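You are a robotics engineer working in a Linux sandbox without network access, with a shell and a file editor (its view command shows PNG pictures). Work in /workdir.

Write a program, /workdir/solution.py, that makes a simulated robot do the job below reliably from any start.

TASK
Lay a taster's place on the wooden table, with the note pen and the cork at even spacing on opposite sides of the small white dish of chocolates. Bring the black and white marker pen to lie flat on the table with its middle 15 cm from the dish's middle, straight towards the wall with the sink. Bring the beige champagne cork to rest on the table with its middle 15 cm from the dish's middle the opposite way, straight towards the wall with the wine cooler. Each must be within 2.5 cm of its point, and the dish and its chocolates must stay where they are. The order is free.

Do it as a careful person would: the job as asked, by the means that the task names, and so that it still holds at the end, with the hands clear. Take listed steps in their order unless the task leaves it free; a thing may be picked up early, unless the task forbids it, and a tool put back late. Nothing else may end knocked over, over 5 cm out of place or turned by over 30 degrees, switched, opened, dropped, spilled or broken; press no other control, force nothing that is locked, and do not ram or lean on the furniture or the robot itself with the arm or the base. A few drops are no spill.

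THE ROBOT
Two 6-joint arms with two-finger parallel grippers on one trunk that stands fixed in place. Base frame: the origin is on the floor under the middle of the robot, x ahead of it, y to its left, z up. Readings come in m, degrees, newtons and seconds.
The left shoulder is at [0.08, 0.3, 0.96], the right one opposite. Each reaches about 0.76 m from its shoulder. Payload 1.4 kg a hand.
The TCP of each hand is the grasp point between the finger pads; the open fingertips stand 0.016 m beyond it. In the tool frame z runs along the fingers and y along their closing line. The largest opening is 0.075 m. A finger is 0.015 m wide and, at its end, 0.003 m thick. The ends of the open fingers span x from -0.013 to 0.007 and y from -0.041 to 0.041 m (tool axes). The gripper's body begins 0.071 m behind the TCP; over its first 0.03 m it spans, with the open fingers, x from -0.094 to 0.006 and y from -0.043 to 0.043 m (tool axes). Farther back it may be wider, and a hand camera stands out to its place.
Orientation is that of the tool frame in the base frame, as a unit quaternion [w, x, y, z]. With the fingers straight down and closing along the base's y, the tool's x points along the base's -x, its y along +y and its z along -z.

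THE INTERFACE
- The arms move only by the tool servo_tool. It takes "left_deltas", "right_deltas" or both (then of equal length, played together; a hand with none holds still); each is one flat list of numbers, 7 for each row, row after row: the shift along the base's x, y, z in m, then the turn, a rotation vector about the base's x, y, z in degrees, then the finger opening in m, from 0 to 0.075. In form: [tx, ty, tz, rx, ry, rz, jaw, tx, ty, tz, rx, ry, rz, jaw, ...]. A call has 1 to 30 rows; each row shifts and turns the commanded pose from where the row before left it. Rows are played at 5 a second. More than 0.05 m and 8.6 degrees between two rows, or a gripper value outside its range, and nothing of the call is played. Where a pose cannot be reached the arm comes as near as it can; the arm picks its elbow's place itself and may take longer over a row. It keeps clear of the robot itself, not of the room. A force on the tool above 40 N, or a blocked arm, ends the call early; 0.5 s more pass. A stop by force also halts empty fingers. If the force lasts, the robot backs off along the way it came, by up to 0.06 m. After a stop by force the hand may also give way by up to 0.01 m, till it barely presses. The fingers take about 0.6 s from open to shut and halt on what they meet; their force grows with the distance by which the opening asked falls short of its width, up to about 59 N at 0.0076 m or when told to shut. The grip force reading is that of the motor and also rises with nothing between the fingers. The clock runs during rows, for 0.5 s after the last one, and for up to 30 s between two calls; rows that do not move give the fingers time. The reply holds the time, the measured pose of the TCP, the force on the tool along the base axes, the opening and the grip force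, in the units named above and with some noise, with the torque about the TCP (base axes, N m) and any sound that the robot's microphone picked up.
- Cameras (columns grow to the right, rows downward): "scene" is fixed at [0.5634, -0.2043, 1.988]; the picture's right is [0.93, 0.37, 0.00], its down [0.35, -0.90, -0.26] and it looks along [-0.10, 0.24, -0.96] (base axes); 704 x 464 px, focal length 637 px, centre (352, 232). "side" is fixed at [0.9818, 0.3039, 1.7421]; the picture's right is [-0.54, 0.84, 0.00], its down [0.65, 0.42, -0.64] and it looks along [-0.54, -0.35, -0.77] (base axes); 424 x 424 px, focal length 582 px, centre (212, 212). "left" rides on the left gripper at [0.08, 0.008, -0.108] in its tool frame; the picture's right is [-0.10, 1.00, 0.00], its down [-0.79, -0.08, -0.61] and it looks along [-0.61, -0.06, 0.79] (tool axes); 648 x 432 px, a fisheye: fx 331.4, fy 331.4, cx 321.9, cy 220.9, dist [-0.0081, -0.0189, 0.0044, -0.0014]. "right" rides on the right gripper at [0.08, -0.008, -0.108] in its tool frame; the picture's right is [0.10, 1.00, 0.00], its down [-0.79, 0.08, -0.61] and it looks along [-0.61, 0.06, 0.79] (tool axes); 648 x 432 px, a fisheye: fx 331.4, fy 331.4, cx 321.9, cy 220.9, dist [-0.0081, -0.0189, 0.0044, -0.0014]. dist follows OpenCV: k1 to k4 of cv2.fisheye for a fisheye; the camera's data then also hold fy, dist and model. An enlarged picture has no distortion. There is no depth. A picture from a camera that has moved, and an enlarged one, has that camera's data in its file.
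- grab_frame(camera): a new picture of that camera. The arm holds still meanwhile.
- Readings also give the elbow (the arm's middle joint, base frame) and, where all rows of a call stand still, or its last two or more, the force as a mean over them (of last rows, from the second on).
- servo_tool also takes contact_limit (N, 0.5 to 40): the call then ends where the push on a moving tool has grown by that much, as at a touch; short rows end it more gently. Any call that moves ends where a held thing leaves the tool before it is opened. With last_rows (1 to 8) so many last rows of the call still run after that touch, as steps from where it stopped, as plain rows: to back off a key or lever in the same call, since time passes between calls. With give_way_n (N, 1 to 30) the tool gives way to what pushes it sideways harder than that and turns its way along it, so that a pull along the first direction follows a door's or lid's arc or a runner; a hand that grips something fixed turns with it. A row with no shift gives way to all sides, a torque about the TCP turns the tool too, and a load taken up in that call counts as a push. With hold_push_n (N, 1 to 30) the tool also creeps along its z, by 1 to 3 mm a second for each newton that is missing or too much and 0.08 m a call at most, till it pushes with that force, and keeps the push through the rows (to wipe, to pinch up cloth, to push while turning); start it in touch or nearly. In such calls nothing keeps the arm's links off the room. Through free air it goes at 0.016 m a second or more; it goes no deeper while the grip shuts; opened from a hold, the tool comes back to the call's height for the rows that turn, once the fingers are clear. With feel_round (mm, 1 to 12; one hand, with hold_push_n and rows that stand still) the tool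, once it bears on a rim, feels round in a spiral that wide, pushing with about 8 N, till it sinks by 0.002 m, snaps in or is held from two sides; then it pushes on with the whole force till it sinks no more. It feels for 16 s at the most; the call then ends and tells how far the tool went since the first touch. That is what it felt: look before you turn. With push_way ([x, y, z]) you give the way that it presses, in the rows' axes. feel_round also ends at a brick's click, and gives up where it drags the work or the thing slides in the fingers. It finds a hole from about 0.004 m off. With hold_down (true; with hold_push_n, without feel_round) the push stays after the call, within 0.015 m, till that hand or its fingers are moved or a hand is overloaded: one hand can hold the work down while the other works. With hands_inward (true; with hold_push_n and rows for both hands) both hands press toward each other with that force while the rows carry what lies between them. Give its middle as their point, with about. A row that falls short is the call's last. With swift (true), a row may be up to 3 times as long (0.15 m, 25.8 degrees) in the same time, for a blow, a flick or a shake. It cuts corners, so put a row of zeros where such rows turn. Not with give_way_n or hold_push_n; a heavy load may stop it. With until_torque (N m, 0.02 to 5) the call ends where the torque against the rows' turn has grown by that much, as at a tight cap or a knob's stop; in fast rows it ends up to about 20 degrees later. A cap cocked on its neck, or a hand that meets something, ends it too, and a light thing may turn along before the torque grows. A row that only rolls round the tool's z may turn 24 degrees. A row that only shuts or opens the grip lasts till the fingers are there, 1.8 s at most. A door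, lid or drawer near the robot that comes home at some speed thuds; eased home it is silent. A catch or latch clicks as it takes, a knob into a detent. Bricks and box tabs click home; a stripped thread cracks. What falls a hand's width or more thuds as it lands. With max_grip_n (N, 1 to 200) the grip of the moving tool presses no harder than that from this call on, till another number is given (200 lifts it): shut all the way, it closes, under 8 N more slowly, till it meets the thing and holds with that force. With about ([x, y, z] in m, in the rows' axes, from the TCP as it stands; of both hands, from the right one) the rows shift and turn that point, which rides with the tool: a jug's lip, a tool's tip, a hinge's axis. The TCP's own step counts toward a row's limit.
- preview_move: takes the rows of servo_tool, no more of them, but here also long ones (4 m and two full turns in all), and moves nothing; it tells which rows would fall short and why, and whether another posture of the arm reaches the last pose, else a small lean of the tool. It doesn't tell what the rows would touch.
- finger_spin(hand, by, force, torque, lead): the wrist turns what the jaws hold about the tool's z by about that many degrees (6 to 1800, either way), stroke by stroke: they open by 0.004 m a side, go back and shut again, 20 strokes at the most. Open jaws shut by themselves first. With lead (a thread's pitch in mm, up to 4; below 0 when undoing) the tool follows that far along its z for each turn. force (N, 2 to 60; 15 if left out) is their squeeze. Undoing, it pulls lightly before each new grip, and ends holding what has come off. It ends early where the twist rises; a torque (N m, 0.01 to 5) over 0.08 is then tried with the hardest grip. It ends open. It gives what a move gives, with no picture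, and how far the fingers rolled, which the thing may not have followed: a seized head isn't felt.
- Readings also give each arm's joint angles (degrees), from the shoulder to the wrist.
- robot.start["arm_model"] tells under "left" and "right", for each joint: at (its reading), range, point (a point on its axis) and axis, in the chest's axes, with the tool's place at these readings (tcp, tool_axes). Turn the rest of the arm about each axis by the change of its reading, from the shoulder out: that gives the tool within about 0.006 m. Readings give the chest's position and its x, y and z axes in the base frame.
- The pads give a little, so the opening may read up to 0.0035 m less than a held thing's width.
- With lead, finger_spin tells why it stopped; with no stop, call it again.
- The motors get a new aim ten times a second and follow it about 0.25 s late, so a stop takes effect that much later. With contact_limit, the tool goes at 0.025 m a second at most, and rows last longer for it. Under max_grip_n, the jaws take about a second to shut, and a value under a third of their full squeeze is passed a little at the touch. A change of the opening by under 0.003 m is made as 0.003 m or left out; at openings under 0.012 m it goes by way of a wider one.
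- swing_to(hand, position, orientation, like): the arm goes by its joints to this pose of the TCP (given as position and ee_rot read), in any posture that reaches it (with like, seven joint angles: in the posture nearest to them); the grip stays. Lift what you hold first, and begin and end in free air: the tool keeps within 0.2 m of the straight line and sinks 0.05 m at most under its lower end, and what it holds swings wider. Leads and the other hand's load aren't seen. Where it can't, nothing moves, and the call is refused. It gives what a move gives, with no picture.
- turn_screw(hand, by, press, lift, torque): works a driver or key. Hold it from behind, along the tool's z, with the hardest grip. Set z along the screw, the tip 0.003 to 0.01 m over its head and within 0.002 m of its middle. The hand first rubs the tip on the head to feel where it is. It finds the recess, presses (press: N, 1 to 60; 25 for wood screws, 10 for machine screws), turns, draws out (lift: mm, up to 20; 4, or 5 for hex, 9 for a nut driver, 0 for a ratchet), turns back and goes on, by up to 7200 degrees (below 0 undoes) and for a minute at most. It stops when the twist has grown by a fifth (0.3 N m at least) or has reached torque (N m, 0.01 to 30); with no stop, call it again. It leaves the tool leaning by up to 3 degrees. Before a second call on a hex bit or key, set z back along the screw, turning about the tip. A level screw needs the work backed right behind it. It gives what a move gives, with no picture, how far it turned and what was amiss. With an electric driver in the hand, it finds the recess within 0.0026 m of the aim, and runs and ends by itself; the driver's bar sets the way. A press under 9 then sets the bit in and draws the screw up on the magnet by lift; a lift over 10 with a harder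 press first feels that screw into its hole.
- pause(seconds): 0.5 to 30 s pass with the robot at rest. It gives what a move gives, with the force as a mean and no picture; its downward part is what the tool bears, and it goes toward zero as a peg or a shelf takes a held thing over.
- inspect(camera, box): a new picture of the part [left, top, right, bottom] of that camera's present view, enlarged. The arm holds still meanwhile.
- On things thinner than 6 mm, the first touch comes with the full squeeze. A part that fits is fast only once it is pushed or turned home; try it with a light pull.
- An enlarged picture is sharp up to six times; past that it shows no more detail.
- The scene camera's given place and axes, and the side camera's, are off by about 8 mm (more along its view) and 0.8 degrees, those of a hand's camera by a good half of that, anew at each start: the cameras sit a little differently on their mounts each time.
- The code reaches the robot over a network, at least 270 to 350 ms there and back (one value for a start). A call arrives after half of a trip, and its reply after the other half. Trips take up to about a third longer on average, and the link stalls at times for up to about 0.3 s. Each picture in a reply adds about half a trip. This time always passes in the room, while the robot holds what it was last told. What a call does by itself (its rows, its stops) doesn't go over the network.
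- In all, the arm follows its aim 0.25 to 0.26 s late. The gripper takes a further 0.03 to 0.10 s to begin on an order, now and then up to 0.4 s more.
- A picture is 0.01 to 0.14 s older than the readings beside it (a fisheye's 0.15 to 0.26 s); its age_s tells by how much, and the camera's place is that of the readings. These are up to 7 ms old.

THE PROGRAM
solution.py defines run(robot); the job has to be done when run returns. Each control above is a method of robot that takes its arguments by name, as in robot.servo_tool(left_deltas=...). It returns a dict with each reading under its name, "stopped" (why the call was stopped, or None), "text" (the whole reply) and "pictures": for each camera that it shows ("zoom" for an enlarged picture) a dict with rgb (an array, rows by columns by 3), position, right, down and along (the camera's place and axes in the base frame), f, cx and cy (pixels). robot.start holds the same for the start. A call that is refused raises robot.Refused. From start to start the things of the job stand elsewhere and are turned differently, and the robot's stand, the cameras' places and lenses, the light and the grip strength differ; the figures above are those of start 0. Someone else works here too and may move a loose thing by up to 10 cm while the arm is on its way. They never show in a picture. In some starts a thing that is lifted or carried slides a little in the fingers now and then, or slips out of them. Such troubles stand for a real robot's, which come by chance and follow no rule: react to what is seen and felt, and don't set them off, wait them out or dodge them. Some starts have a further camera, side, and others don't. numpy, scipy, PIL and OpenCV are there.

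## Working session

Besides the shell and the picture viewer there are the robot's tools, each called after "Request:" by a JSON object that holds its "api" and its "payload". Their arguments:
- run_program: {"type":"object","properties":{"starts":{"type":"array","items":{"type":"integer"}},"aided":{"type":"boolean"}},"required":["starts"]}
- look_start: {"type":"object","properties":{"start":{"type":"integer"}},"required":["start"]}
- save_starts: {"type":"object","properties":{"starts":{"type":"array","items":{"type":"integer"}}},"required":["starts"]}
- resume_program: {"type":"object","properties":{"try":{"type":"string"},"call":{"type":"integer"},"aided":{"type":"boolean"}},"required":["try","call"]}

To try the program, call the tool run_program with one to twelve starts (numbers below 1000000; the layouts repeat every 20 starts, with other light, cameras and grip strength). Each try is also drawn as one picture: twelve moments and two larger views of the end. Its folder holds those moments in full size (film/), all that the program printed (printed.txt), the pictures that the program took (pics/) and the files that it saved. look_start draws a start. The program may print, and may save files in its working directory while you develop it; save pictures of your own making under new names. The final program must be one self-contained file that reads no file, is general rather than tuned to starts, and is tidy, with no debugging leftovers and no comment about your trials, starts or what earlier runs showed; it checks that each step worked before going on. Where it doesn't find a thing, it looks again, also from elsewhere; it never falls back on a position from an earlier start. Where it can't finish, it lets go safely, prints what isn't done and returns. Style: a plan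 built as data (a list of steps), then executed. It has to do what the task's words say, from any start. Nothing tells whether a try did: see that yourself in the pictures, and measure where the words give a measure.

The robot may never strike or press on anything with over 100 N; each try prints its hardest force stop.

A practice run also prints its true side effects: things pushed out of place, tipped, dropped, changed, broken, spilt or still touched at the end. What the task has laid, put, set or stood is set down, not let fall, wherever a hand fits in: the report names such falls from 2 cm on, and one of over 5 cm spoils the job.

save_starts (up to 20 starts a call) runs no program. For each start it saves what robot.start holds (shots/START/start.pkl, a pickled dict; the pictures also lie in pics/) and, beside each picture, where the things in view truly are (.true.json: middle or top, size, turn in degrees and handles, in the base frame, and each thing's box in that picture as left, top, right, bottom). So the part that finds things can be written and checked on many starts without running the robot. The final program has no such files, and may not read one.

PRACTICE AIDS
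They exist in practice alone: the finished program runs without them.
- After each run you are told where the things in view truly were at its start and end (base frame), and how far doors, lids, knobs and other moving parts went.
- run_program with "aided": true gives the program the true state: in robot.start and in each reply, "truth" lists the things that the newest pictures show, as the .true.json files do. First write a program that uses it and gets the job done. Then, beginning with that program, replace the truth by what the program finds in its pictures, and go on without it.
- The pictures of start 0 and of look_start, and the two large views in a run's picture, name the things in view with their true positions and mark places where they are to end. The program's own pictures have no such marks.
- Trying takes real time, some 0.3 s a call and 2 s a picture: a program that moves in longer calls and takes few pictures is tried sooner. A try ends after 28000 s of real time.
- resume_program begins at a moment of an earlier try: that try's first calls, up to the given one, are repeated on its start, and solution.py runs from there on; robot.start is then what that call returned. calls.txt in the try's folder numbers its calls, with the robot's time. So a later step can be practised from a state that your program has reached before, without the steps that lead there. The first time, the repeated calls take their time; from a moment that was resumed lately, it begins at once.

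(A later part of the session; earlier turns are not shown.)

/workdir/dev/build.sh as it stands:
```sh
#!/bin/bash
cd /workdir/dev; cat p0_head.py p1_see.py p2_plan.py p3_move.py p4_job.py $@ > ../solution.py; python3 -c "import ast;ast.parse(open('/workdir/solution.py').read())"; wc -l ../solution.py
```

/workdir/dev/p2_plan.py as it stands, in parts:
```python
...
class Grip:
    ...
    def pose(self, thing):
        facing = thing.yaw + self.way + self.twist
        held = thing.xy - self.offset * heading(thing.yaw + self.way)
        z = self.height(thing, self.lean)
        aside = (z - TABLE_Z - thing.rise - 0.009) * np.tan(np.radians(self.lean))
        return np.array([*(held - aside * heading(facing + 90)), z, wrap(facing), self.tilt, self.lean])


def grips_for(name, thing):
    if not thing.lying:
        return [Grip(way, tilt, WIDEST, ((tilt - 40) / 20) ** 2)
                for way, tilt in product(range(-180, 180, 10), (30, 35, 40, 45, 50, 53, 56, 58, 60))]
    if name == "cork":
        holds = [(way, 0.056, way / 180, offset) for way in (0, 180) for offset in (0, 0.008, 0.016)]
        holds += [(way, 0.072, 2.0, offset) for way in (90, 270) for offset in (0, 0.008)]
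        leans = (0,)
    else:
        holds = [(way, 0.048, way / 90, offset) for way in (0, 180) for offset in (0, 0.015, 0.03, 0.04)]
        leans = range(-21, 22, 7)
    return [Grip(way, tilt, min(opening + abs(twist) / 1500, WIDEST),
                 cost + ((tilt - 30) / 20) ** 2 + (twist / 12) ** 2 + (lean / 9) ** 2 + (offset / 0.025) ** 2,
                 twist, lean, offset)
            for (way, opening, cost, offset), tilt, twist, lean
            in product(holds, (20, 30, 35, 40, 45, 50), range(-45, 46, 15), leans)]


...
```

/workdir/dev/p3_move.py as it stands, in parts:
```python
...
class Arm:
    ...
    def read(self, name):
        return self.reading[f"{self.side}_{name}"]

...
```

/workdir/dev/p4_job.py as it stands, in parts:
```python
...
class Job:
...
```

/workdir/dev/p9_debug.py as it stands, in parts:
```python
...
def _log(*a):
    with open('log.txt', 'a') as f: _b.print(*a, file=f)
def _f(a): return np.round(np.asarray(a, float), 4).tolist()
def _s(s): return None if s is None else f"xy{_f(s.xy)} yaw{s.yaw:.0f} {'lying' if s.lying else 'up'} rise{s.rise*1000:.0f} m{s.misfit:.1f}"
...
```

Request:
{"api": "run_program", "payload": {"starts": [41,47,50,46,51]}}

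```text
start 41: the program ran to its end; ended at 188 s after 105 calls; force stops 0; side effects: none; picture: runs/013_start41/film.png
truly, at the start (base frame, m): marker pen middle [0.533, -0.204, 0.929], turned -70.0 degrees; tasting table top [0.693, 0.0, 0.92], turned -90.0 degrees; champagne cork middle [0.42, 0.107, 0.944], turned -101.0 degrees; small dish middle [0.639, -0.044, 0.93], turned -90.0 degrees; left table drawer middle [0.565, 0.332, 0.799], slid to 0.0 (shut 0.0, open 0.34); jar lid middle [0.66, 0.342, 0.981], turned -87.0 degrees; jar lid middle [0.662, 0.264, 0.981], turned -96.0 degrees; aroma jar middle [0.66, 0.342, 0.952], turned -87.0 degrees; aroma jar middle [0.662, 0.264, 0.952], turned -96.0 degrees; jar lid middle [0.664, 0.42, 0.981], turned -94.0 degrees; aroma jar middle [0.664, 0.42, 0.952], turned -94.0 degrees; jar lid middle [0.666, 0.498, 0.981], turned -92.0 degrees; aroma jar middle [0.666, 0.498, 0.952], turned -92.0 degrees; right table drawer middle [0.564, -0.328, 0.799], slid to 0.0 (shut 0.0, open 0.34)
truly, at the end (base frame, m): marker pen middle [0.639, -0.193, 0.929], turned 10.0 degrees; tasting table top [0.693, 0.0, 0.92], turned -90.0 degrees; champagne cork middle [0.633, 0.113, 0.935], turned -113.0 degrees; small dish middle [0.639, -0.044, 0.93], turned -90.0 degrees; jar lid middle [0.666, 0.498, 0.981], turned -92.0 degrees; jar lid middle [0.664, 0.42, 0.981], turned -94.0 degrees; aroma jar middle [0.666, 0.498, 0.952], turned -92.0 degrees; aroma jar middle [0.664, 0.42, 0.952], turned -94.0 degrees; aroma jar middle [0.664, 0.576, 0.952], turned -101.0 degrees; right table drawer middle [0.564, -0.328, 0.799], slid to 0.0 (shut 0.0, open 0.34); jar lid middle [0.66, 0.342, 0.981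], turned -87.0 degrees; aroma jar middle [0.66, 0.342, 0.952], turned -87.0 degrees
truly, parts that move: left table drawer slides from 0 (shut) to 340 (open) mm: 0 at the start, 0 to 0 on the way, 0 at the end; right table drawer slides from 0 (shut) to 340 (open) mm: 0 at the start, 0 to 0 on the way, 0 at the end
cork: the left hand can't reach its aim
Done: the cork is 1.0 cm from its point.
Done: the pen is 0.2 cm from its point.

start 47: the program ran to its end; ended at 178 s after 101 calls; force stops 0; side effects: none; picture: runs/013_start47/film.png
truly, at the start (base frame, m): marker pen middle [0.429, -0.194, 0.929], turned -70.0 degrees; tasting table top [0.643, 0.05, 0.92], turned -90.0 degrees; champagne cork middle [0.397, 0.193, 0.944], turned 7.0 degrees; small dish middle [0.587, -0.047, 0.93], turned -90.0 degrees; jar lid middle [0.612, 0.31, 0.981], turned -96.0 degrees; aroma jar middle [0.612, 0.31, 0.952], turned -96.0 degrees; jar lid middle [0.61, 0.388, 0.981], turned -87.0 degrees; left table drawer middle [0.515, 0.382, 0.799], slid to 0.0 (shut 0.0, open 0.34); aroma jar middle [0.61, 0.388, 0.952], turned -87.0 degrees; jar lid middle [0.614, 0.466, 0.981], turned -94.0 degrees; aroma jar middle [0.614, 0.466, 0.952], turned -94.0 degrees; right table drawer middle [0.514, -0.278, 0.799], slid to 0.0 (shut 0.0, open 0.34); jar lid middle [0.616, 0.544, 0.981], turned -92.0 degrees; aroma jar middle [0.616, 0.544, 0.952], turned -92.0 degrees; tumbler middle [0.62, -0.63, 0.966], turned -90.0 degrees; spittoon middle [0.67, -0.46, 1.003], turned -100.0 degrees
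truly, at the end (base frame, m): marker pen middle [0.585, -0.189, 0.929], turned 13.0 degrees; tasting table top [0.643, 0.05, 0.92], turned -90.0 degrees; champagne cork middle [0.586, 0.103, 0.944], turned 15.0 degrees; small dish middle [0.587, -0.047, 0.93], turned -90.0 degrees; jar lid middle [0.614, 0.466, 0.981], turned -94.0 degrees; jar lid middle [0.616, 0.544, 0.981], turned -92.0 degrees; left table drawer middle [0.515, 0.382, 0.799], slid to 0.0 (shut 0.0, open 0.34); aroma jar middle [0.614, 0.466, 0.952], turned -94.0 degrees; jar lid middle [0.61, 0.388, 0.981], turned -87.0 degrees; aroma jar middle [0.616, 0.544, 0.952], turned -92.0 degrees; aroma jar middle [0.61, 0.388, 0.952], turned -87.0 degrees; right table drawer middle [0.514, -0.278, 0.799], slid to 0.0 (shut 0.0, open 0.34); jar lid middle [0.614, 0.622, 0.981], turned -101.0 degrees; aroma jar middle [0.614, 0.622, 0.952], turned -101.0 degrees; tumbler middle [0.62, -0.63, 0.966], turned -90.0 degrees; spittoon middle [0.67, -0.46, 1.003], turned -100.0 degrees
truly, parts that move: left table drawer slides from 0 (shut) to 340 (open) mm: 0 at the start, 0 to 0 on the way, 0 at the end; right table drawer slides from 0 (shut) to 340 (open) mm: 0 at the start, 0 to 0 on the way, 0 at the end
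cork: the cork is not where it was seen
cork: toppled on purpose
Done: the cork is 0.1 cm from its point.
Done: the pen is 0.9 cm from its point.

start 50: the program ran to its end; ended at 184 s after 110 calls; force stops 0; side effects: none; picture: runs/013_start50/film.png
truly, at the start (base frame, m): marker pen middle [0.43, -0.425, 0.929], turned -70.0 degrees; tasting table top [0.643, -0.3, 0.92], turned -90.0 degrees; champagne cork middle [0.479, -0.083, 0.944], turned 79.0 degrees; small dish middle [0.59, -0.254, 0.93], turned -90.0 degrees; jar lid middle [0.572, 0.317, 0.981], turned -92.0 degrees; jar lid middle [0.57, 0.239, 0.981], turned -94.0 degrees; aroma jar middle [0.572, 0.317, 0.952], turned -92.0 degrees; jar lid middle [0.57, 0.395, 0.981], turned -101.0 degrees; aroma jar middle [0.57, 0.239, 0.952], turned -94.0 degrees; aroma jar middle [0.57, 0.395, 0.952], turned -101.0 degrees; jar lid middle [0.566, 0.161, 0.981], turned -87.0 degrees; aroma jar middle [0.566, 0.161, 0.952], turned -87.0 degrees; jar lid middle [0.568, 0.083, 0.981], turned -96.0 degrees; aroma jar middle [0.568, 0.083, 0.952], turned -96.0 degrees; right table drawer middle [0.514, -0.628, 0.799], slid to 0.0 (shut 0.0, open 0.34); dark chocolate middle [0.569, -0.263, 0.933], turned -157.0 degrees
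truly, at the end (base frame, m): marker pen middle [0.593, -0.401, 0.93], turned -6.0 degrees; tasting table top [0.643, -0.3, 0.92], turned -90.0 degrees; champagne cork middle [0.596, -0.103, 0.935], turned -81.0 degrees; small dish middle [0.59, -0.254, 0.93], turned -90.0 degrees; jar lid middle [0.57, 0.395, 0.981], turned -101.0 degrees; aroma jar middle [0.57, 0.395, 0.952], turned -101.0 degrees; jar lid middle [0.572, 0.317, 0.981], turned -92.0 degrees; right table drawer middle [0.514, -0.628, 0.799], slid to 0.0 (shut 0.0, open 0.34); aroma jar middle [0.572, 0.317, 0.952], turned -92.0 degrees; dark chocolate middle [0.569, -0.263, 0.933], turned -157.0 degrees; jar lid middle [0.57, 0.239, 0.981], turned -94.0 degrees; dark chocolate middle [0.599, -0.275, 0.933], turned -66.0 degrees; aroma jar middle [0.57, 0.239, 0.952], turned -94.0 degrees; dark chocolate middle [0.581, -0.233, 0.933], turned 109.0 degrees
truly, parts that move: right table drawer slides from 0 (shut) to 340 (open) mm: 0 at the start, 0 to 0 on the way, 0 at the end; left table drawer slides from 0 (shut) to 340 (open) mm: 0 at the start, 0 to 0 on the way, 0 at the end
cork: the right hand can't reach its aim
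Done: the cork is 0.5 cm from its point.
Done: the pen is 0.6 cm from its point.

start 46: the program ran to its end; ended at 161 s after 97 calls; force stops 0; side effects: none; picture: runs/013_start46/film.png
truly, at the start (base frame, m): marker pen middle [0.516, -0.147, 0.929], turned -70.0 degrees; tasting table top [0.843, 0.05, 0.92], turned -90.0 degrees; champagne cork middle [0.581, 0.256, 0.944], turned 141.0 degrees; small dish middle [0.693, -0.001, 0.93], turned -90.0 degrees; right table drawer middle [0.714, -0.278, 0.799], slid to 0.0 (shut 0.0, open 0.34); left table drawer middle [0.715, 0.382, 0.799], slid to 0.0 (shut 0.0, open 0.34); aroma jar middle [0.721, 0.433, 0.952], turned -96.0 degrees; jar lid middle [0.721, 0.433, 0.981], turned -96.0 degrees; aroma jar middle [0.719, 0.511, 0.952], turned -87.0 degrees; jar lid middle [0.719, 0.511, 0.981], turned -87.0 degrees; dark chocolate middle [0.672, -0.01, 0.933], turned -157.0 degrees; dark chocolate middle [0.684, 0.02, 0.933], turned 109.0 degrees; dark chocolate middle [0.702, -0.022, 0.933], turned -66.0 degrees; dark chocolate middle [0.714, 0.008, 0.933], turned 23.0 degrees; aroma jar middle [0.723, 0.589, 0.952], turned -94.0 degrees; jar lid middle [0.723, 0.589, 0.981], turned -94.0 degrees
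truly, at the end (base frame, m): marker pen middle [0.689, -0.151, 0.93], turned 13.0 degrees; tasting table top [0.843, 0.05, 0.92], turned -90.0 degrees; champagne cork middle [0.701, 0.138, 0.944], turned 103.0 degrees; small dish middle [0.693, -0.001, 0.93], turned -90.0 degrees
truly, parts that move: right table drawer slides from 0 (shut) to 340 (open) mm: 0 at the start, 0 to 0 on the way, 0 at the end; left table drawer slides from 0 (shut) to 340 (open) mm: 0 at the start, 0 to 0 on the way, 0 at the end
cork: toppled on purpose
Done: the cork is 1.3 cm from its point.
Done: the pen is 0.4 cm from its point.

start 51: the program ran to its end; ended at 176 s after 105 calls; force stops 0; side effects: none; picture: runs/013_start51/film.png
truly, at the start (base frame, m): marker pen middle [0.536, -0.389, 0.929], turned -70.0 degrees; tasting table top [0.693, -0.3, 0.92], turned -90.0 degrees; champagne cork middle [0.389, -0.216, 0.944], turned 4.0 degrees; small dish middle [0.659, -0.314, 0.93], turned -90.0 degrees; jar lid middle [0.666, 0.281, 0.981], turned -92.0 degrees; jar lid middle [0.664, 0.359, 0.981], turned -101.0 degrees; aroma jar middle [0.666, 0.281, 0.952], turned -92.0 degrees; aroma jar middle [0.664, 0.359, 0.952], turned -101.0 degrees; jar lid middle [0.664, 0.203, 0.981], turned -94.0 degrees; aroma jar middle [0.664, 0.203, 0.952], turned -94.0 degrees; jar lid middle [0.66, 0.125, 0.981], turned -87.0 degrees; aroma jar middle [0.66, 0.125, 0.952], turned -87.0 degrees; dark chocolate middle [0.638, -0.323, 0.933], turned -157.0 degrees; right table drawer middle [0.564, -0.628, 0.799], slid to 0.0 (shut 0.0, open 0.34); jar lid middle [0.662, 0.047, 0.981], turned -96.0 degrees; left table drawer middle [0.565, 0.032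, 0.799], slid to 0.0 (shut 0.0, open 0.34)
truly, at the end (base frame, m): marker pen middle [0.656, -0.461, 0.929], turned -16.0 degrees; tasting table top [0.693, -0.3, 0.92], turned -90.0 degrees; champagne cork middle [0.662, -0.163, 0.934], turned 89.0 degrees; small dish middle [0.659, -0.314, 0.93], turned -90.0 degrees; right table drawer middle [0.564, -0.628, 0.799], slid to 0.0 (shut 0.0, open 0.34); dark chocolate middle [0.638, -0.323, 0.933], turned -157.0 degrees; jar lid middle [0.664, 0.359, 0.981], turned -101.0 degrees
truly, parts that move: right table drawer slides from 0 (shut) to 340 (open) mm: 0 at the start, 0 to 0 on the way, 0 at the end; left table drawer slides from 0 (shut) to 340 (open) mm: 0 at the start, 0 to 0 on the way, 0 at the end
cork: toppled on purpose
Done: the cork is 0.2 cm from its point.
Done: the pen is 0.4 cm from its point.
```

```bash
cd /workdir && grep -v "^    t" runs/013_start47/log.txt | head -24 | cut -c1-170; for s in 41 50 51; do echo == $s; grep -E "plan cork|hand cork|scene cork|!!" runs/013_start$s/log.txt | cut -c1-150 | tail -n +8; done; sed -n '/toppled/,/step withdraw cork/p' runs/013_start51/log.txt | sed -n '/step grasp/,$p' | cut -c1-140
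```

```text
mounts {'left': [-0.0075, -0.0027, -0.0076], 'right': [0.0038, -0.0046, 0.006]}
   look scene dish near [0.6045, -0.0699] -> xy[0.6041, -0.0699] yaw178 up rise0 m2.9 tcp 
   look scene cork near [0.4137, 0.1719] -> xy[0.4136, 0.1714] yaw-143 up rise0 m0.6 tcp 
   look scene pen near [0.4464, -0.2167] -> xy[0.4465, -0.2168] yaw-70 lying rise0 m1.7 tcp 
  step choose_grip cork
   plan cork ('left', Grip(way=120, tilt=45, opening=0.075, cost=0.0625, twist=0.0, lean=0.0, offset=0.0), [0.6041, 0.0801, 0.957, -22.0102, 45.0, 0.0], 2, np.float64(0.4
  step hover cork
  step register cork
   hand cork xy[0.3843, 0.2007] yaw-143 up rise-0 m0.7 bias [0.0, 0.0]
   look scene cork near [0.3843, 0.2007] -> None tcp 
!! cork: the cork is not where it was seen
   look scene dish near [0.6042, -0.0699] -> xy[0.6041, -0.0699] yaw178 up rise0 m2.9 tcp 
   look scene cork near [0.4137, 0.1718] -> xy[0.4135, 0.1713] yaw-138 up rise0 m0.6 tcp 
   look scene pen near [0.4464, -0.2167] -> xy[0.4466, -0.2168] yaw-70 lying rise-0 m1.9 tcp 
  step choose_grip cork
   plan cork ('left', Grip(way=120, tilt=53, opening=0.075, cost=0.42250000000000004, twist=0.0, lean=0.0, offset=0.0), [0.6041, 0.0801, 0.957, -22.0102, 53.0, 0.0], 2, n
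  step hover cork
  step register cork
   hand cork xy[0.39, 0.1965] yaw-138 up rise-1 m0.6 bias [0.0, 0.0]
   look scene cork near [0.39, 0.1965] -> None tcp 
   plan cork ('left', Grip(way=120, tilt=35, opening=0.075, cost=0.0625, twist=0.0, lean=0.0, offset=0.0), [0.5805, 0.1052, 0.9557, -20.5176, 35.0, 0.0], 2, np.float64(0.
  step hover cork
  step home_in cork
   hand cork xy[0.3911, 0.1963] yaw-138 up rise-0 m0.4 bias [-0.0235, 0.0251]
== 41
   look scene cork near [0.4617, 0.1058] -> xy[0.4602, 0.1054] yaw-13 lying rise0 m3.4 tcp 
   plan cork ('left', Grip(way=0, tilt=40, opening=0.056, cost=0.6596, twist=0, lean=0, offset=0.016), [0.6226, 0.1147, 0.9368, -18.2315, 40.0, 0.0], 
   hand cork xy[0.465, 0.1264] yaw-12 lying rise1 m3.3 bias [0.0079, 0.0213]
   look scene cork near [0.457, 0.1051] -> xy[0.4603, 0.1054] yaw-12 lying rise-0 m3.4 tcp 
   plan cork ('left', Grip(way=0, tilt=35, opening=0.056, cost=0.4721, twist=0, lean=0, offset=0.016), [0.6118, 0.117, 0.9383, -18.3512, 35.0, 0.0], 2
   hand cork xy[0.4682, 0.1257] yaw-13 lying rise-0 m3.2 bias [0.0047, 0.0211]
   plan cork ('left', Grip(way=0, tilt=35, opening=0.056, cost=0.4721, twist=0, lean=0, offset=0.016), [0.6151, 0.1162, 0.9366, -18.3245, 35.0, 0.0], 
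   look scene cork near [0.6244, 0.0963] -> xy[0.6241, 0.0963] yaw-19 lying rise-0 m3.5 tcp 
   look scene cork near [0.6244, 0.0963] -> xy[0.6241, 0.0963] yaw-19 lying rise-0 m3.6 tcp 
!! Done: the cork is 1.0 cm from its point.
!! Done: the pen is 0.2 cm from its point.
== 50
   look scene cork near [0.4949, -0.1563] -> xy[0.4953, -0.1563] yaw-8 lying rise-0 m4.6 tcp 
   look scene cork near [0.563, 0.174] -> None tcp 
   look scene cork near [0.5665, 0.0908] -> None tcp 
   look scene cork near [0.5648, 0.2599] -> None tcp 
   look scene cork near [0.5661, 0.3435] -> None tcp 
   plan cork ('right', Grip(way=0, tilt=30, opening=0.056, cost=0.4096, twist=0, lean=0, offset=0.016), [0.5766, -0.1146, 0.9374, 19.7458, 30.0, 0.0],
   hand cork xy[0.4991, -0.1438] yaw-13 lying rise3 m3.9 bias [-0.0035, 0.007]
   look scene cork near [0.5026, -0.1508] -> xy[0.4953, -0.1563] yaw-7 lying rise-0 m4.3 tcp 
   plan cork ('right', Grip(way=0, tilt=30, opening=0.056, cost=0.4096, twist=0, lean=0, offset=0.016), [0.5802, -0.1104, 0.94, 20.0223, 30.0, 0.0], 2
   hand cork xy[0.4943, -0.1433] yaw-13 lying rise2 m3.4 bias [0.0039, 0.0125]
   plan cork ('right', Grip(way=0, tilt=30, opening=0.056, cost=0.4096, twist=0, lean=0, offset=0.016), [0.5793, -0.1089, 0.9398, 20.2063, 30.0, 0.0],
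   look scene cork near [0.598, -0.1123] -> xy[0.5982, -0.1126] yaw23 lying rise0 m3.7 tcp 
   look scene cork near [0.5984, -0.1119] -> xy[0.5983, -0.1125] yaw23 lying rise0 m3.5 tcp 
!! Done: the cork is 0.5 cm from its point.
!! Done: the pen is 0.6 cm from its point.
== 51
   look scene cork near [0.418, -0.2018] -> xy[0.4194, -0.2015] yaw-7 lying rise-0 m3.7 tcp 
   plan cork ('right', Grip(way=0, tilt=40, opening=0.056, cost=0.6596, twist=0, lean=0, offset=0.016), [0.6412, -0.1688, 0.9368, 12.7172, 40.0, 0.0],
   hand cork xy[0.4263, -0.2067] yaw-6 lying rise3 m3.6 bias [0.0063, -0.007]
   look scene cork near [0.42, -0.1997] -> xy[0.4193, -0.2015] yaw-7 lying rise0 m3.5 tcp 
   plan cork ('right', Grip(way=0, tilt=40, opening=0.056, cost=0.6596, twist=0, lean=0, offset=0.016), [0.6419, -0.1671, 0.94, 12.865, 40.0, 0.0], 2,
   hand cork xy[0.4274, -0.2077] yaw-7 lying rise1 m3.3 bias [0.007, -0.0052]
   plan cork ('right', Grip(way=0, tilt=40, opening=0.056, cost=0.6596, twist=0, lean=0, offset=0.016), [0.643, -0.1683, 0.9383, 12.7309, 40.0, 0.0], 
   look scene cork near [0.6521, -0.1568] -> xy[0.6521, -0.1574] yaw10 lying rise0 m3.6 tcp 
   look scene cork near [0.6521, -0.1571] -> xy[0.6521, -0.1574] yaw10 lying rise0 m3.6 tcp 
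!! Done: the cork is 0.2 cm from its point.
!! Done: the pen is 0.4 cm from its point.
  step grasp cork
    t63.3 r n1 at [0.4119, -0.204, 0.9653] [-6.7, 40.2, 0.0] lag [0.3, 1.8, 2.0] Fz 1.0 w 0.057 g 0.0  
    t64.7 r n3 at [0.4114, -0.2048, 0.9599] [-6.7, 40.2, 0.1] lag [-0.2, 1.0, 2.6] Fz 1.91 w 0.057 g 0.1  
    t66.1 r n3 at [0.4111, -0.2048, 0.9544] [-6.8, 40.5, 0.2] lag [-0.5, 1.0, 3.1] Fz 2.46 w 0.057 g 0.0  
    t67.6 r n3 at [0.4114, -0.2044, 0.9487] [-6.7, 40.6, 0.3] lag [-0.2, 1.4, 3.4] Fz 2.2 w 0.057 g 0.2  
    t69.0 r n3 at [0.4114, -0.2055, 0.945] [-6.9, 40.4, 0.2] lag [-0.2, 0.3, 2.7] Fz 0.87 w 0.057 g 0.1  
    t70.5 r n3 at [0.4112, -0.2051, 0.9433] [-6.9, 40.4, 0.2] lag [-0.4, 0.7, 4.0] Fz 2.51 w 0.057 g 0.0  
    t71.9 r n3 at [0.4105, -0.2054, 0.9389] [-6.8, 40.3, 0.2] lag [-1.1, 0.4, 2.6] Fz 2.23 w 0.057 g 0.1  
    t73.3 r n3 at [0.4112, -0.2052, 0.9371] [-6.8, 40.3, 0.2] lag [-0.4, 0.6, 3.8] Fz 2.3 w 0.057 g 0.1  
    t74.8 r n3 at [0.4111, -0.2053, 0.9362] [-6.8, 40.3, 0.2] lag [-0.5, 0.5, 5.9] Fz 4.8 w 0.057 g 0.0  
    t76.2 r n3 at [0.4111, -0.2053, 0.936] [-6.8, 40.4, 0.2] lag [-0.5, 0.5, 8.7] Fz 7.36 w 0.057 g 0.1  
    t77.3 r n1 at [0.411, -0.2049, 0.9362] [-6.8, 40.4, 0.2] lag [-0.6, 0.9, 4.0] Fz 1.6 w 0.057 g 0.0  
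    t80.8 r n7 at [0.4108, -0.2048, 0.9357] [-6.9, 40.4, -0.0] lag [-0.8, 1.0, 3.5] Fz 1.04 w 0.0239 g 28.8  
  step lift cork
    t82.4 r n4 at [0.4109, -0.2066, 0.9622] [-7.1, 39.3, -0.7] lag [-0.7, -0.8, -6.1] Fz -3.8 w 0.0239 g 29.5  
    t83.4 r n1 at [0.4108, -0.2059, 0.967] [-7.0, 40.0, -0.0] lag [-1.3, -0.8, -6.4] Fz 0.0 w 0.0239 g 29.0  
  step carry cork
   look scene dish near [0.6505, -0.3084] -> xy[0.6505, -0.3085] yaw-139 up rise0 m1.5 tcp 
   plan cork ('right', Grip(way=0, tilt=40, opening=0.056, cost=0.6596, twist=0, lean=0, offset=0.016), [0.643, -0.1683, 0.9383, 12.7309, 40
    t87.7 r n14 at [0.6417, -0.1661, 0.9611] [12.4, 40.4, -0.0] lag [-1.3, 2.2, 2.8] Fz -0.3 w 0.0239 g 29.8  
    t88.7 r n1 at [0.6421, -0.1672, 0.959] [12.7, 40.2, -0.1] lag [-2.1, 2.9, 3.2] Fz -2.1 w 0.0239 g 29.3  
  step set_down cork
    t90.2 r n3 at [0.642, -0.1671, 0.9506] [12.6, 39.9, -0.2] lag [-2.2, 3.0, 0.8] Fz 1.94 w 0.0239 g 29.4  
    t91.6 r n3 at [0.6411, -0.1673, 0.9458] [12.6, 39.6, -0.2] lag [-3.1, 2.8, -1.0] Fz 1.88 w 0.0239 g 29.0  
    t93.0 r n3 at [0.6412, -0.1677, 0.94] [12.6, 39.4, -0.1] lag [-3.0, 2.4, -3.8] Fz 2.02 w 0.0239 g 29.7  
    t94.5 r n3 at [0.6412, -0.1677, 0.9384] [12.6, 39.4, -0.1] lag [-3.0, 2.4, -2.4] Fz 0.22 w 0.0239 g 29.1  
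    t95.9 r n3 at [0.6427, -0.1673, 0.9379] [12.6, 39.7, -0.2] lag [-1.5, 2.8, 0.1] Fz 1.5 w 0.0239 g 29.1  
    t97.3 r n3 at [0.6437, -0.1672, 0.9372] [12.7, 40.0, -0.1] lag [-0.5, 2.9, 2.4] Fz 3.47 w 0.0239 g 29.5  
    t98.3 r n1 at [0.6438, -0.1673, 0.9373] [12.7, 40.0, -0.1] lag [-0.4, 2.8, -2.3] Fz -1.7 w 0.0239 g 28.6  
  step let_go cork
    t101.2 r n7 at [0.6435, -0.1658, 0.9375] [12.9, 40.0, 0.1] lag [-0.7, 4.3, -2.1] Fz 0.12 w 0.0479 g 0.1  
  step withdraw cork
```

```bash
cd /workdir && python3 - <<'E'
p=open('dev/p2_plan.py').read()
p=p.replace('''[(way, 0.056, way / 180, offset) for''','''[(way, 0.056, way / 180 + 200 * offset, offset) for''').replace('''[(way, 0.072, 2.0, offset) for''','''[(way, 0.072, 2.0 + 200 * offset, offset) for''')
open('dev/p2_plan.py','w').write(p)
E
cat > dev/p8_blind.py <<'E'


_look_for = Job.look_for
def look_for(self, camera, view, name):
    self.fixed.pop('side', None) if False else None
    s = _look_for(self, camera, view, name)
    if self.name is None and name == 'cork' and (camera in self.fixed):
        return None
    if camera in self.arms:
        _log('   handview', camera, name, _s(s), _f(self.arms[camera].pose))
        if self.name is None and name == 'cork' and not (camera == 'right' and self.arms[camera].pose[3] > 30) and getattr(self, '_kept', None) is None:
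            pass
    return s
Job.look_for = look_for
E
dev/build.sh p8_blind.py p9_debug.py
```

```text
1023 ../solution.py
```

Request:
{"api": "run_program", "payload": {"starts": [67,70,54]}}

```text
start 67: the program ran to its end; ended at 178 s after 104 calls; force stops 0; side effects: none; picture: runs/014_start67/film.png
truly, at the start (base frame, m): marker pen middle [0.429, -0.194, 0.929], turned -70.0 degrees; tasting table top [0.643, 0.05, 0.92], turned -90.0 degrees; champagne cork middle [0.397, 0.193, 0.944], turned 7.0 degrees; small dish middle [0.587, -0.047, 0.93], turned -90.0 degrees; jar lid middle [0.612, 0.31, 0.981], turned -96.0 degrees; aroma jar middle [0.612, 0.31, 0.952], turned -96.0 degrees; jar lid middle [0.61, 0.388, 0.981], turned -87.0 degrees; left table drawer middle [0.515, 0.382, 0.799], slid to 0.0 (shut 0.0, open 0.34); aroma jar middle [0.61, 0.388, 0.952], turned -87.0 degrees; jar lid middle [0.614, 0.466, 0.981], turned -94.0 degrees; aroma jar middle [0.614, 0.466, 0.952], turned -94.0 degrees; right table drawer middle [0.514, -0.278, 0.799], slid to 0.0 (shut 0.0, open 0.34); jar lid middle [0.616, 0.544, 0.981], turned -92.0 degrees; aroma jar middle [0.616, 0.544, 0.952], turned -92.0 degrees; tumbler middle [0.62, -0.63, 0.966], turned -90.0 degrees; spittoon middle [0.67, -0.46, 1.003], turned -100.0 degrees
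truly, at the end (base frame, m): marker pen middle [0.585, -0.19, 0.929], turned 13.0 degrees; tasting table top [0.643, 0.05, 0.92], turned -90.0 degrees; champagne cork middle [0.591, 0.098, 0.944], turned -10.0 degrees; small dish middle [0.587, -0.047, 0.93], turned -90.0 degrees; jar lid middle [0.614, 0.466, 0.981], turned -94.0 degrees; jar lid middle [0.616, 0.544, 0.981], turned -92.0 degrees; left table drawer middle [0.515, 0.382, 0.799], slid to 0.0 (shut 0.0, open 0.34); aroma jar middle [0.614, 0.466, 0.952], turned -94.0 degrees; jar lid middle [0.61, 0.388, 0.981], turned -87.0 degrees; aroma jar middle [0.616, 0.544, 0.952], turned -92.0 degrees; right table drawer middle [0.514, -0.278, 0.799], slid to 0.0 (shut 0.0, open 0.34); aroma jar middle [0.61, 0.388, 0.952], turned -87.0 degrees; jar lid middle [0.614, 0.622, 0.981], turned -101.0 degrees; tumbler middle [0.62, -0.63, 0.966], turned -90.0 degrees; aroma jar middle [0.614, 0.622, 0.952], turned -101.0 degrees; spittoon middle [0.67, -0.46, 1.003], turned -100.0 degrees
truly, parts that move: left table drawer slides from 0 (shut) to 340 (open) mm: 0 at the start, 0 to 0 on the way, 0 at the end; right table drawer slides from 0 (shut) to 340 (open) mm: 0 at the start, 0 to 0 on the way, 0 at the end
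Done: the cork is 0.7 cm from its point.
Done: the pen is 0.8 cm from its point.

start 70: the program ran to its end; ended at 198 s after 112 calls; force stops 0; side effects: none; picture: runs/014_start70/film.png
truly, at the start (base frame, m): marker pen middle [0.43, -0.425, 0.929], turned -70.0 degrees; tasting table top [0.643, -0.3, 0.92], turned -90.0 degrees; champagne cork middle [0.479, -0.083, 0.944], turned 79.0 degrees; small dish middle [0.59, -0.254, 0.93], turned -90.0 degrees; jar lid middle [0.572, 0.317, 0.981], turned -92.0 degrees; jar lid middle [0.57, 0.239, 0.981], turned -94.0 degrees; aroma jar middle [0.572, 0.317, 0.952], turned -92.0 degrees; aroma jar middle [0.57, 0.239, 0.952], turned -94.0 degrees; jar lid middle [0.57, 0.395, 0.981], turned -101.0 degrees; aroma jar middle [0.57, 0.395, 0.952], turned -101.0 degrees; jar lid middle [0.566, 0.161, 0.981], turned -87.0 degrees; aroma jar middle [0.566, 0.161, 0.952], turned -87.0 degrees; jar lid middle [0.568, 0.083, 0.981], turned -96.0 degrees; aroma jar middle [0.568, 0.083, 0.952], turned -96.0 degrees; right table drawer middle [0.514, -0.628, 0.799], slid to 0.0 (shut 0.0, open 0.34); dark chocolate middle [0.569, -0.263, 0.933], turned -157.0 degrees
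truly, at the end (base frame, m): marker pen middle [0.589, -0.41, 0.93], turned -8.0 degrees; tasting table top [0.643, -0.3, 0.92], turned -90.0 degrees; champagne cork middle [0.588, -0.105, 0.944], turned 74.0 degrees; small dish middle [0.59, -0.254, 0.93], turned -90.0 degrees; jar lid middle [0.57, 0.395, 0.981], turned -101.0 degrees; aroma jar middle [0.57, 0.395, 0.952], turned -101.0 degrees; jar lid middle [0.572, 0.317, 0.981], turned -92.0 degrees; right table drawer middle [0.514, -0.628, 0.799], slid to 0.0 (shut 0.0, open 0.34); aroma jar middle [0.572, 0.317, 0.952], turned -92.0 degrees; dark chocolate middle [0.569, -0.263, 0.933], turned -157.0 degrees; jar lid middle [0.57, 0.239, 0.981], turned -94.0 degrees; dark chocolate middle [0.599, -0.275, 0.933], turned -66.0 degrees; aroma jar middle [0.57, 0.239, 0.952], turned -94.0 degrees; dark chocolate middle [0.581, -0.233, 0.933], turned 109.0 degrees
truly, parts that move: right table drawer slides from 0 (shut) to 340 (open) mm: 0 at the start, 0 to 0 on the way, 0 at the end; left table drawer slides from 0 (shut) to 340 (open) mm: 0 at the start, 0 to 0 on the way, 0 at the end
cork: the cork is not where it was seen
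Done: the cork is 0.3 cm from its point.
Done: the pen is 0.5 cm from its point.

start 54: the program ran to its end; ended at 273 s after 177 calls; force stops 0; side effects: none; picture: runs/014_start54/film.png
truly, at the start (base frame, m): marker pen middle [0.479, -0.153, 0.929], turned -70.0 degrees; tasting table top [0.793, -0.1, 0.92], turned -90.0 degrees; champagne cork middle [0.489, 0.156, 0.944], turned 82.0 degrees; small dish middle [0.672, 0.054, 0.93], turned -90.0 degrees; left table drawer middle [0.665, 0.232, 0.799], slid to 0.0 (shut 0.0, open 0.34); right table drawer middle [0.664, -0.428, 0.799], slid to 0.0 (shut 0.0, open 0.34); aroma jar middle [0.695, 0.283, 0.952], turned -96.0 degrees; aroma jar middle [0.693, 0.361, 0.952], turned -87.0 degrees; jar lid middle [0.695, 0.283, 0.981], turned -96.0 degrees; jar lid middle [0.693, 0.361, 0.981], turned -87.0 degrees; aroma jar middle [0.697, 0.439, 0.952], turned -94.0 degrees; dark chocolate middle [0.663, 0.075, 0.933], turned 109.0 degrees; jar lid middle [0.697, 0.439, 0.981], turned -94.0 degrees; dark chocolate middle [0.651, 0.045, 0.933], turned -157.0 degrees
truly, at the end (base frame, m): marker pen middle [0.668, -0.095, 0.928], turned 20.0 degrees; tasting table top [0.793, -0.1, 0.92], turned -90.0 degrees; champagne cork middle [0.675, 0.206, 0.944], turned 95.0 degrees; small dish middle [0.672, 0.054, 0.93], turned -90.0 degrees
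truly, parts that move: left table drawer slides from 0 (shut) to 340 (open) mm: 0 at the start, 0 to 0 on the way, 0 at the end; right table drawer slides from 0 (shut) to 340 (open) mm: 0 at the start, 0 to 0 on the way, 0 at the end
pen: stopped in row 9 (right hand): the held thing left the tool; the commanded pose is now the measured one
pen: stopped in row 10 (right hand): the held thing left the tool; the commanded pose is now the measured one
Done: the cork is 0.3 cm from its point.
Done: the pen is 0.2 cm from its point.
```

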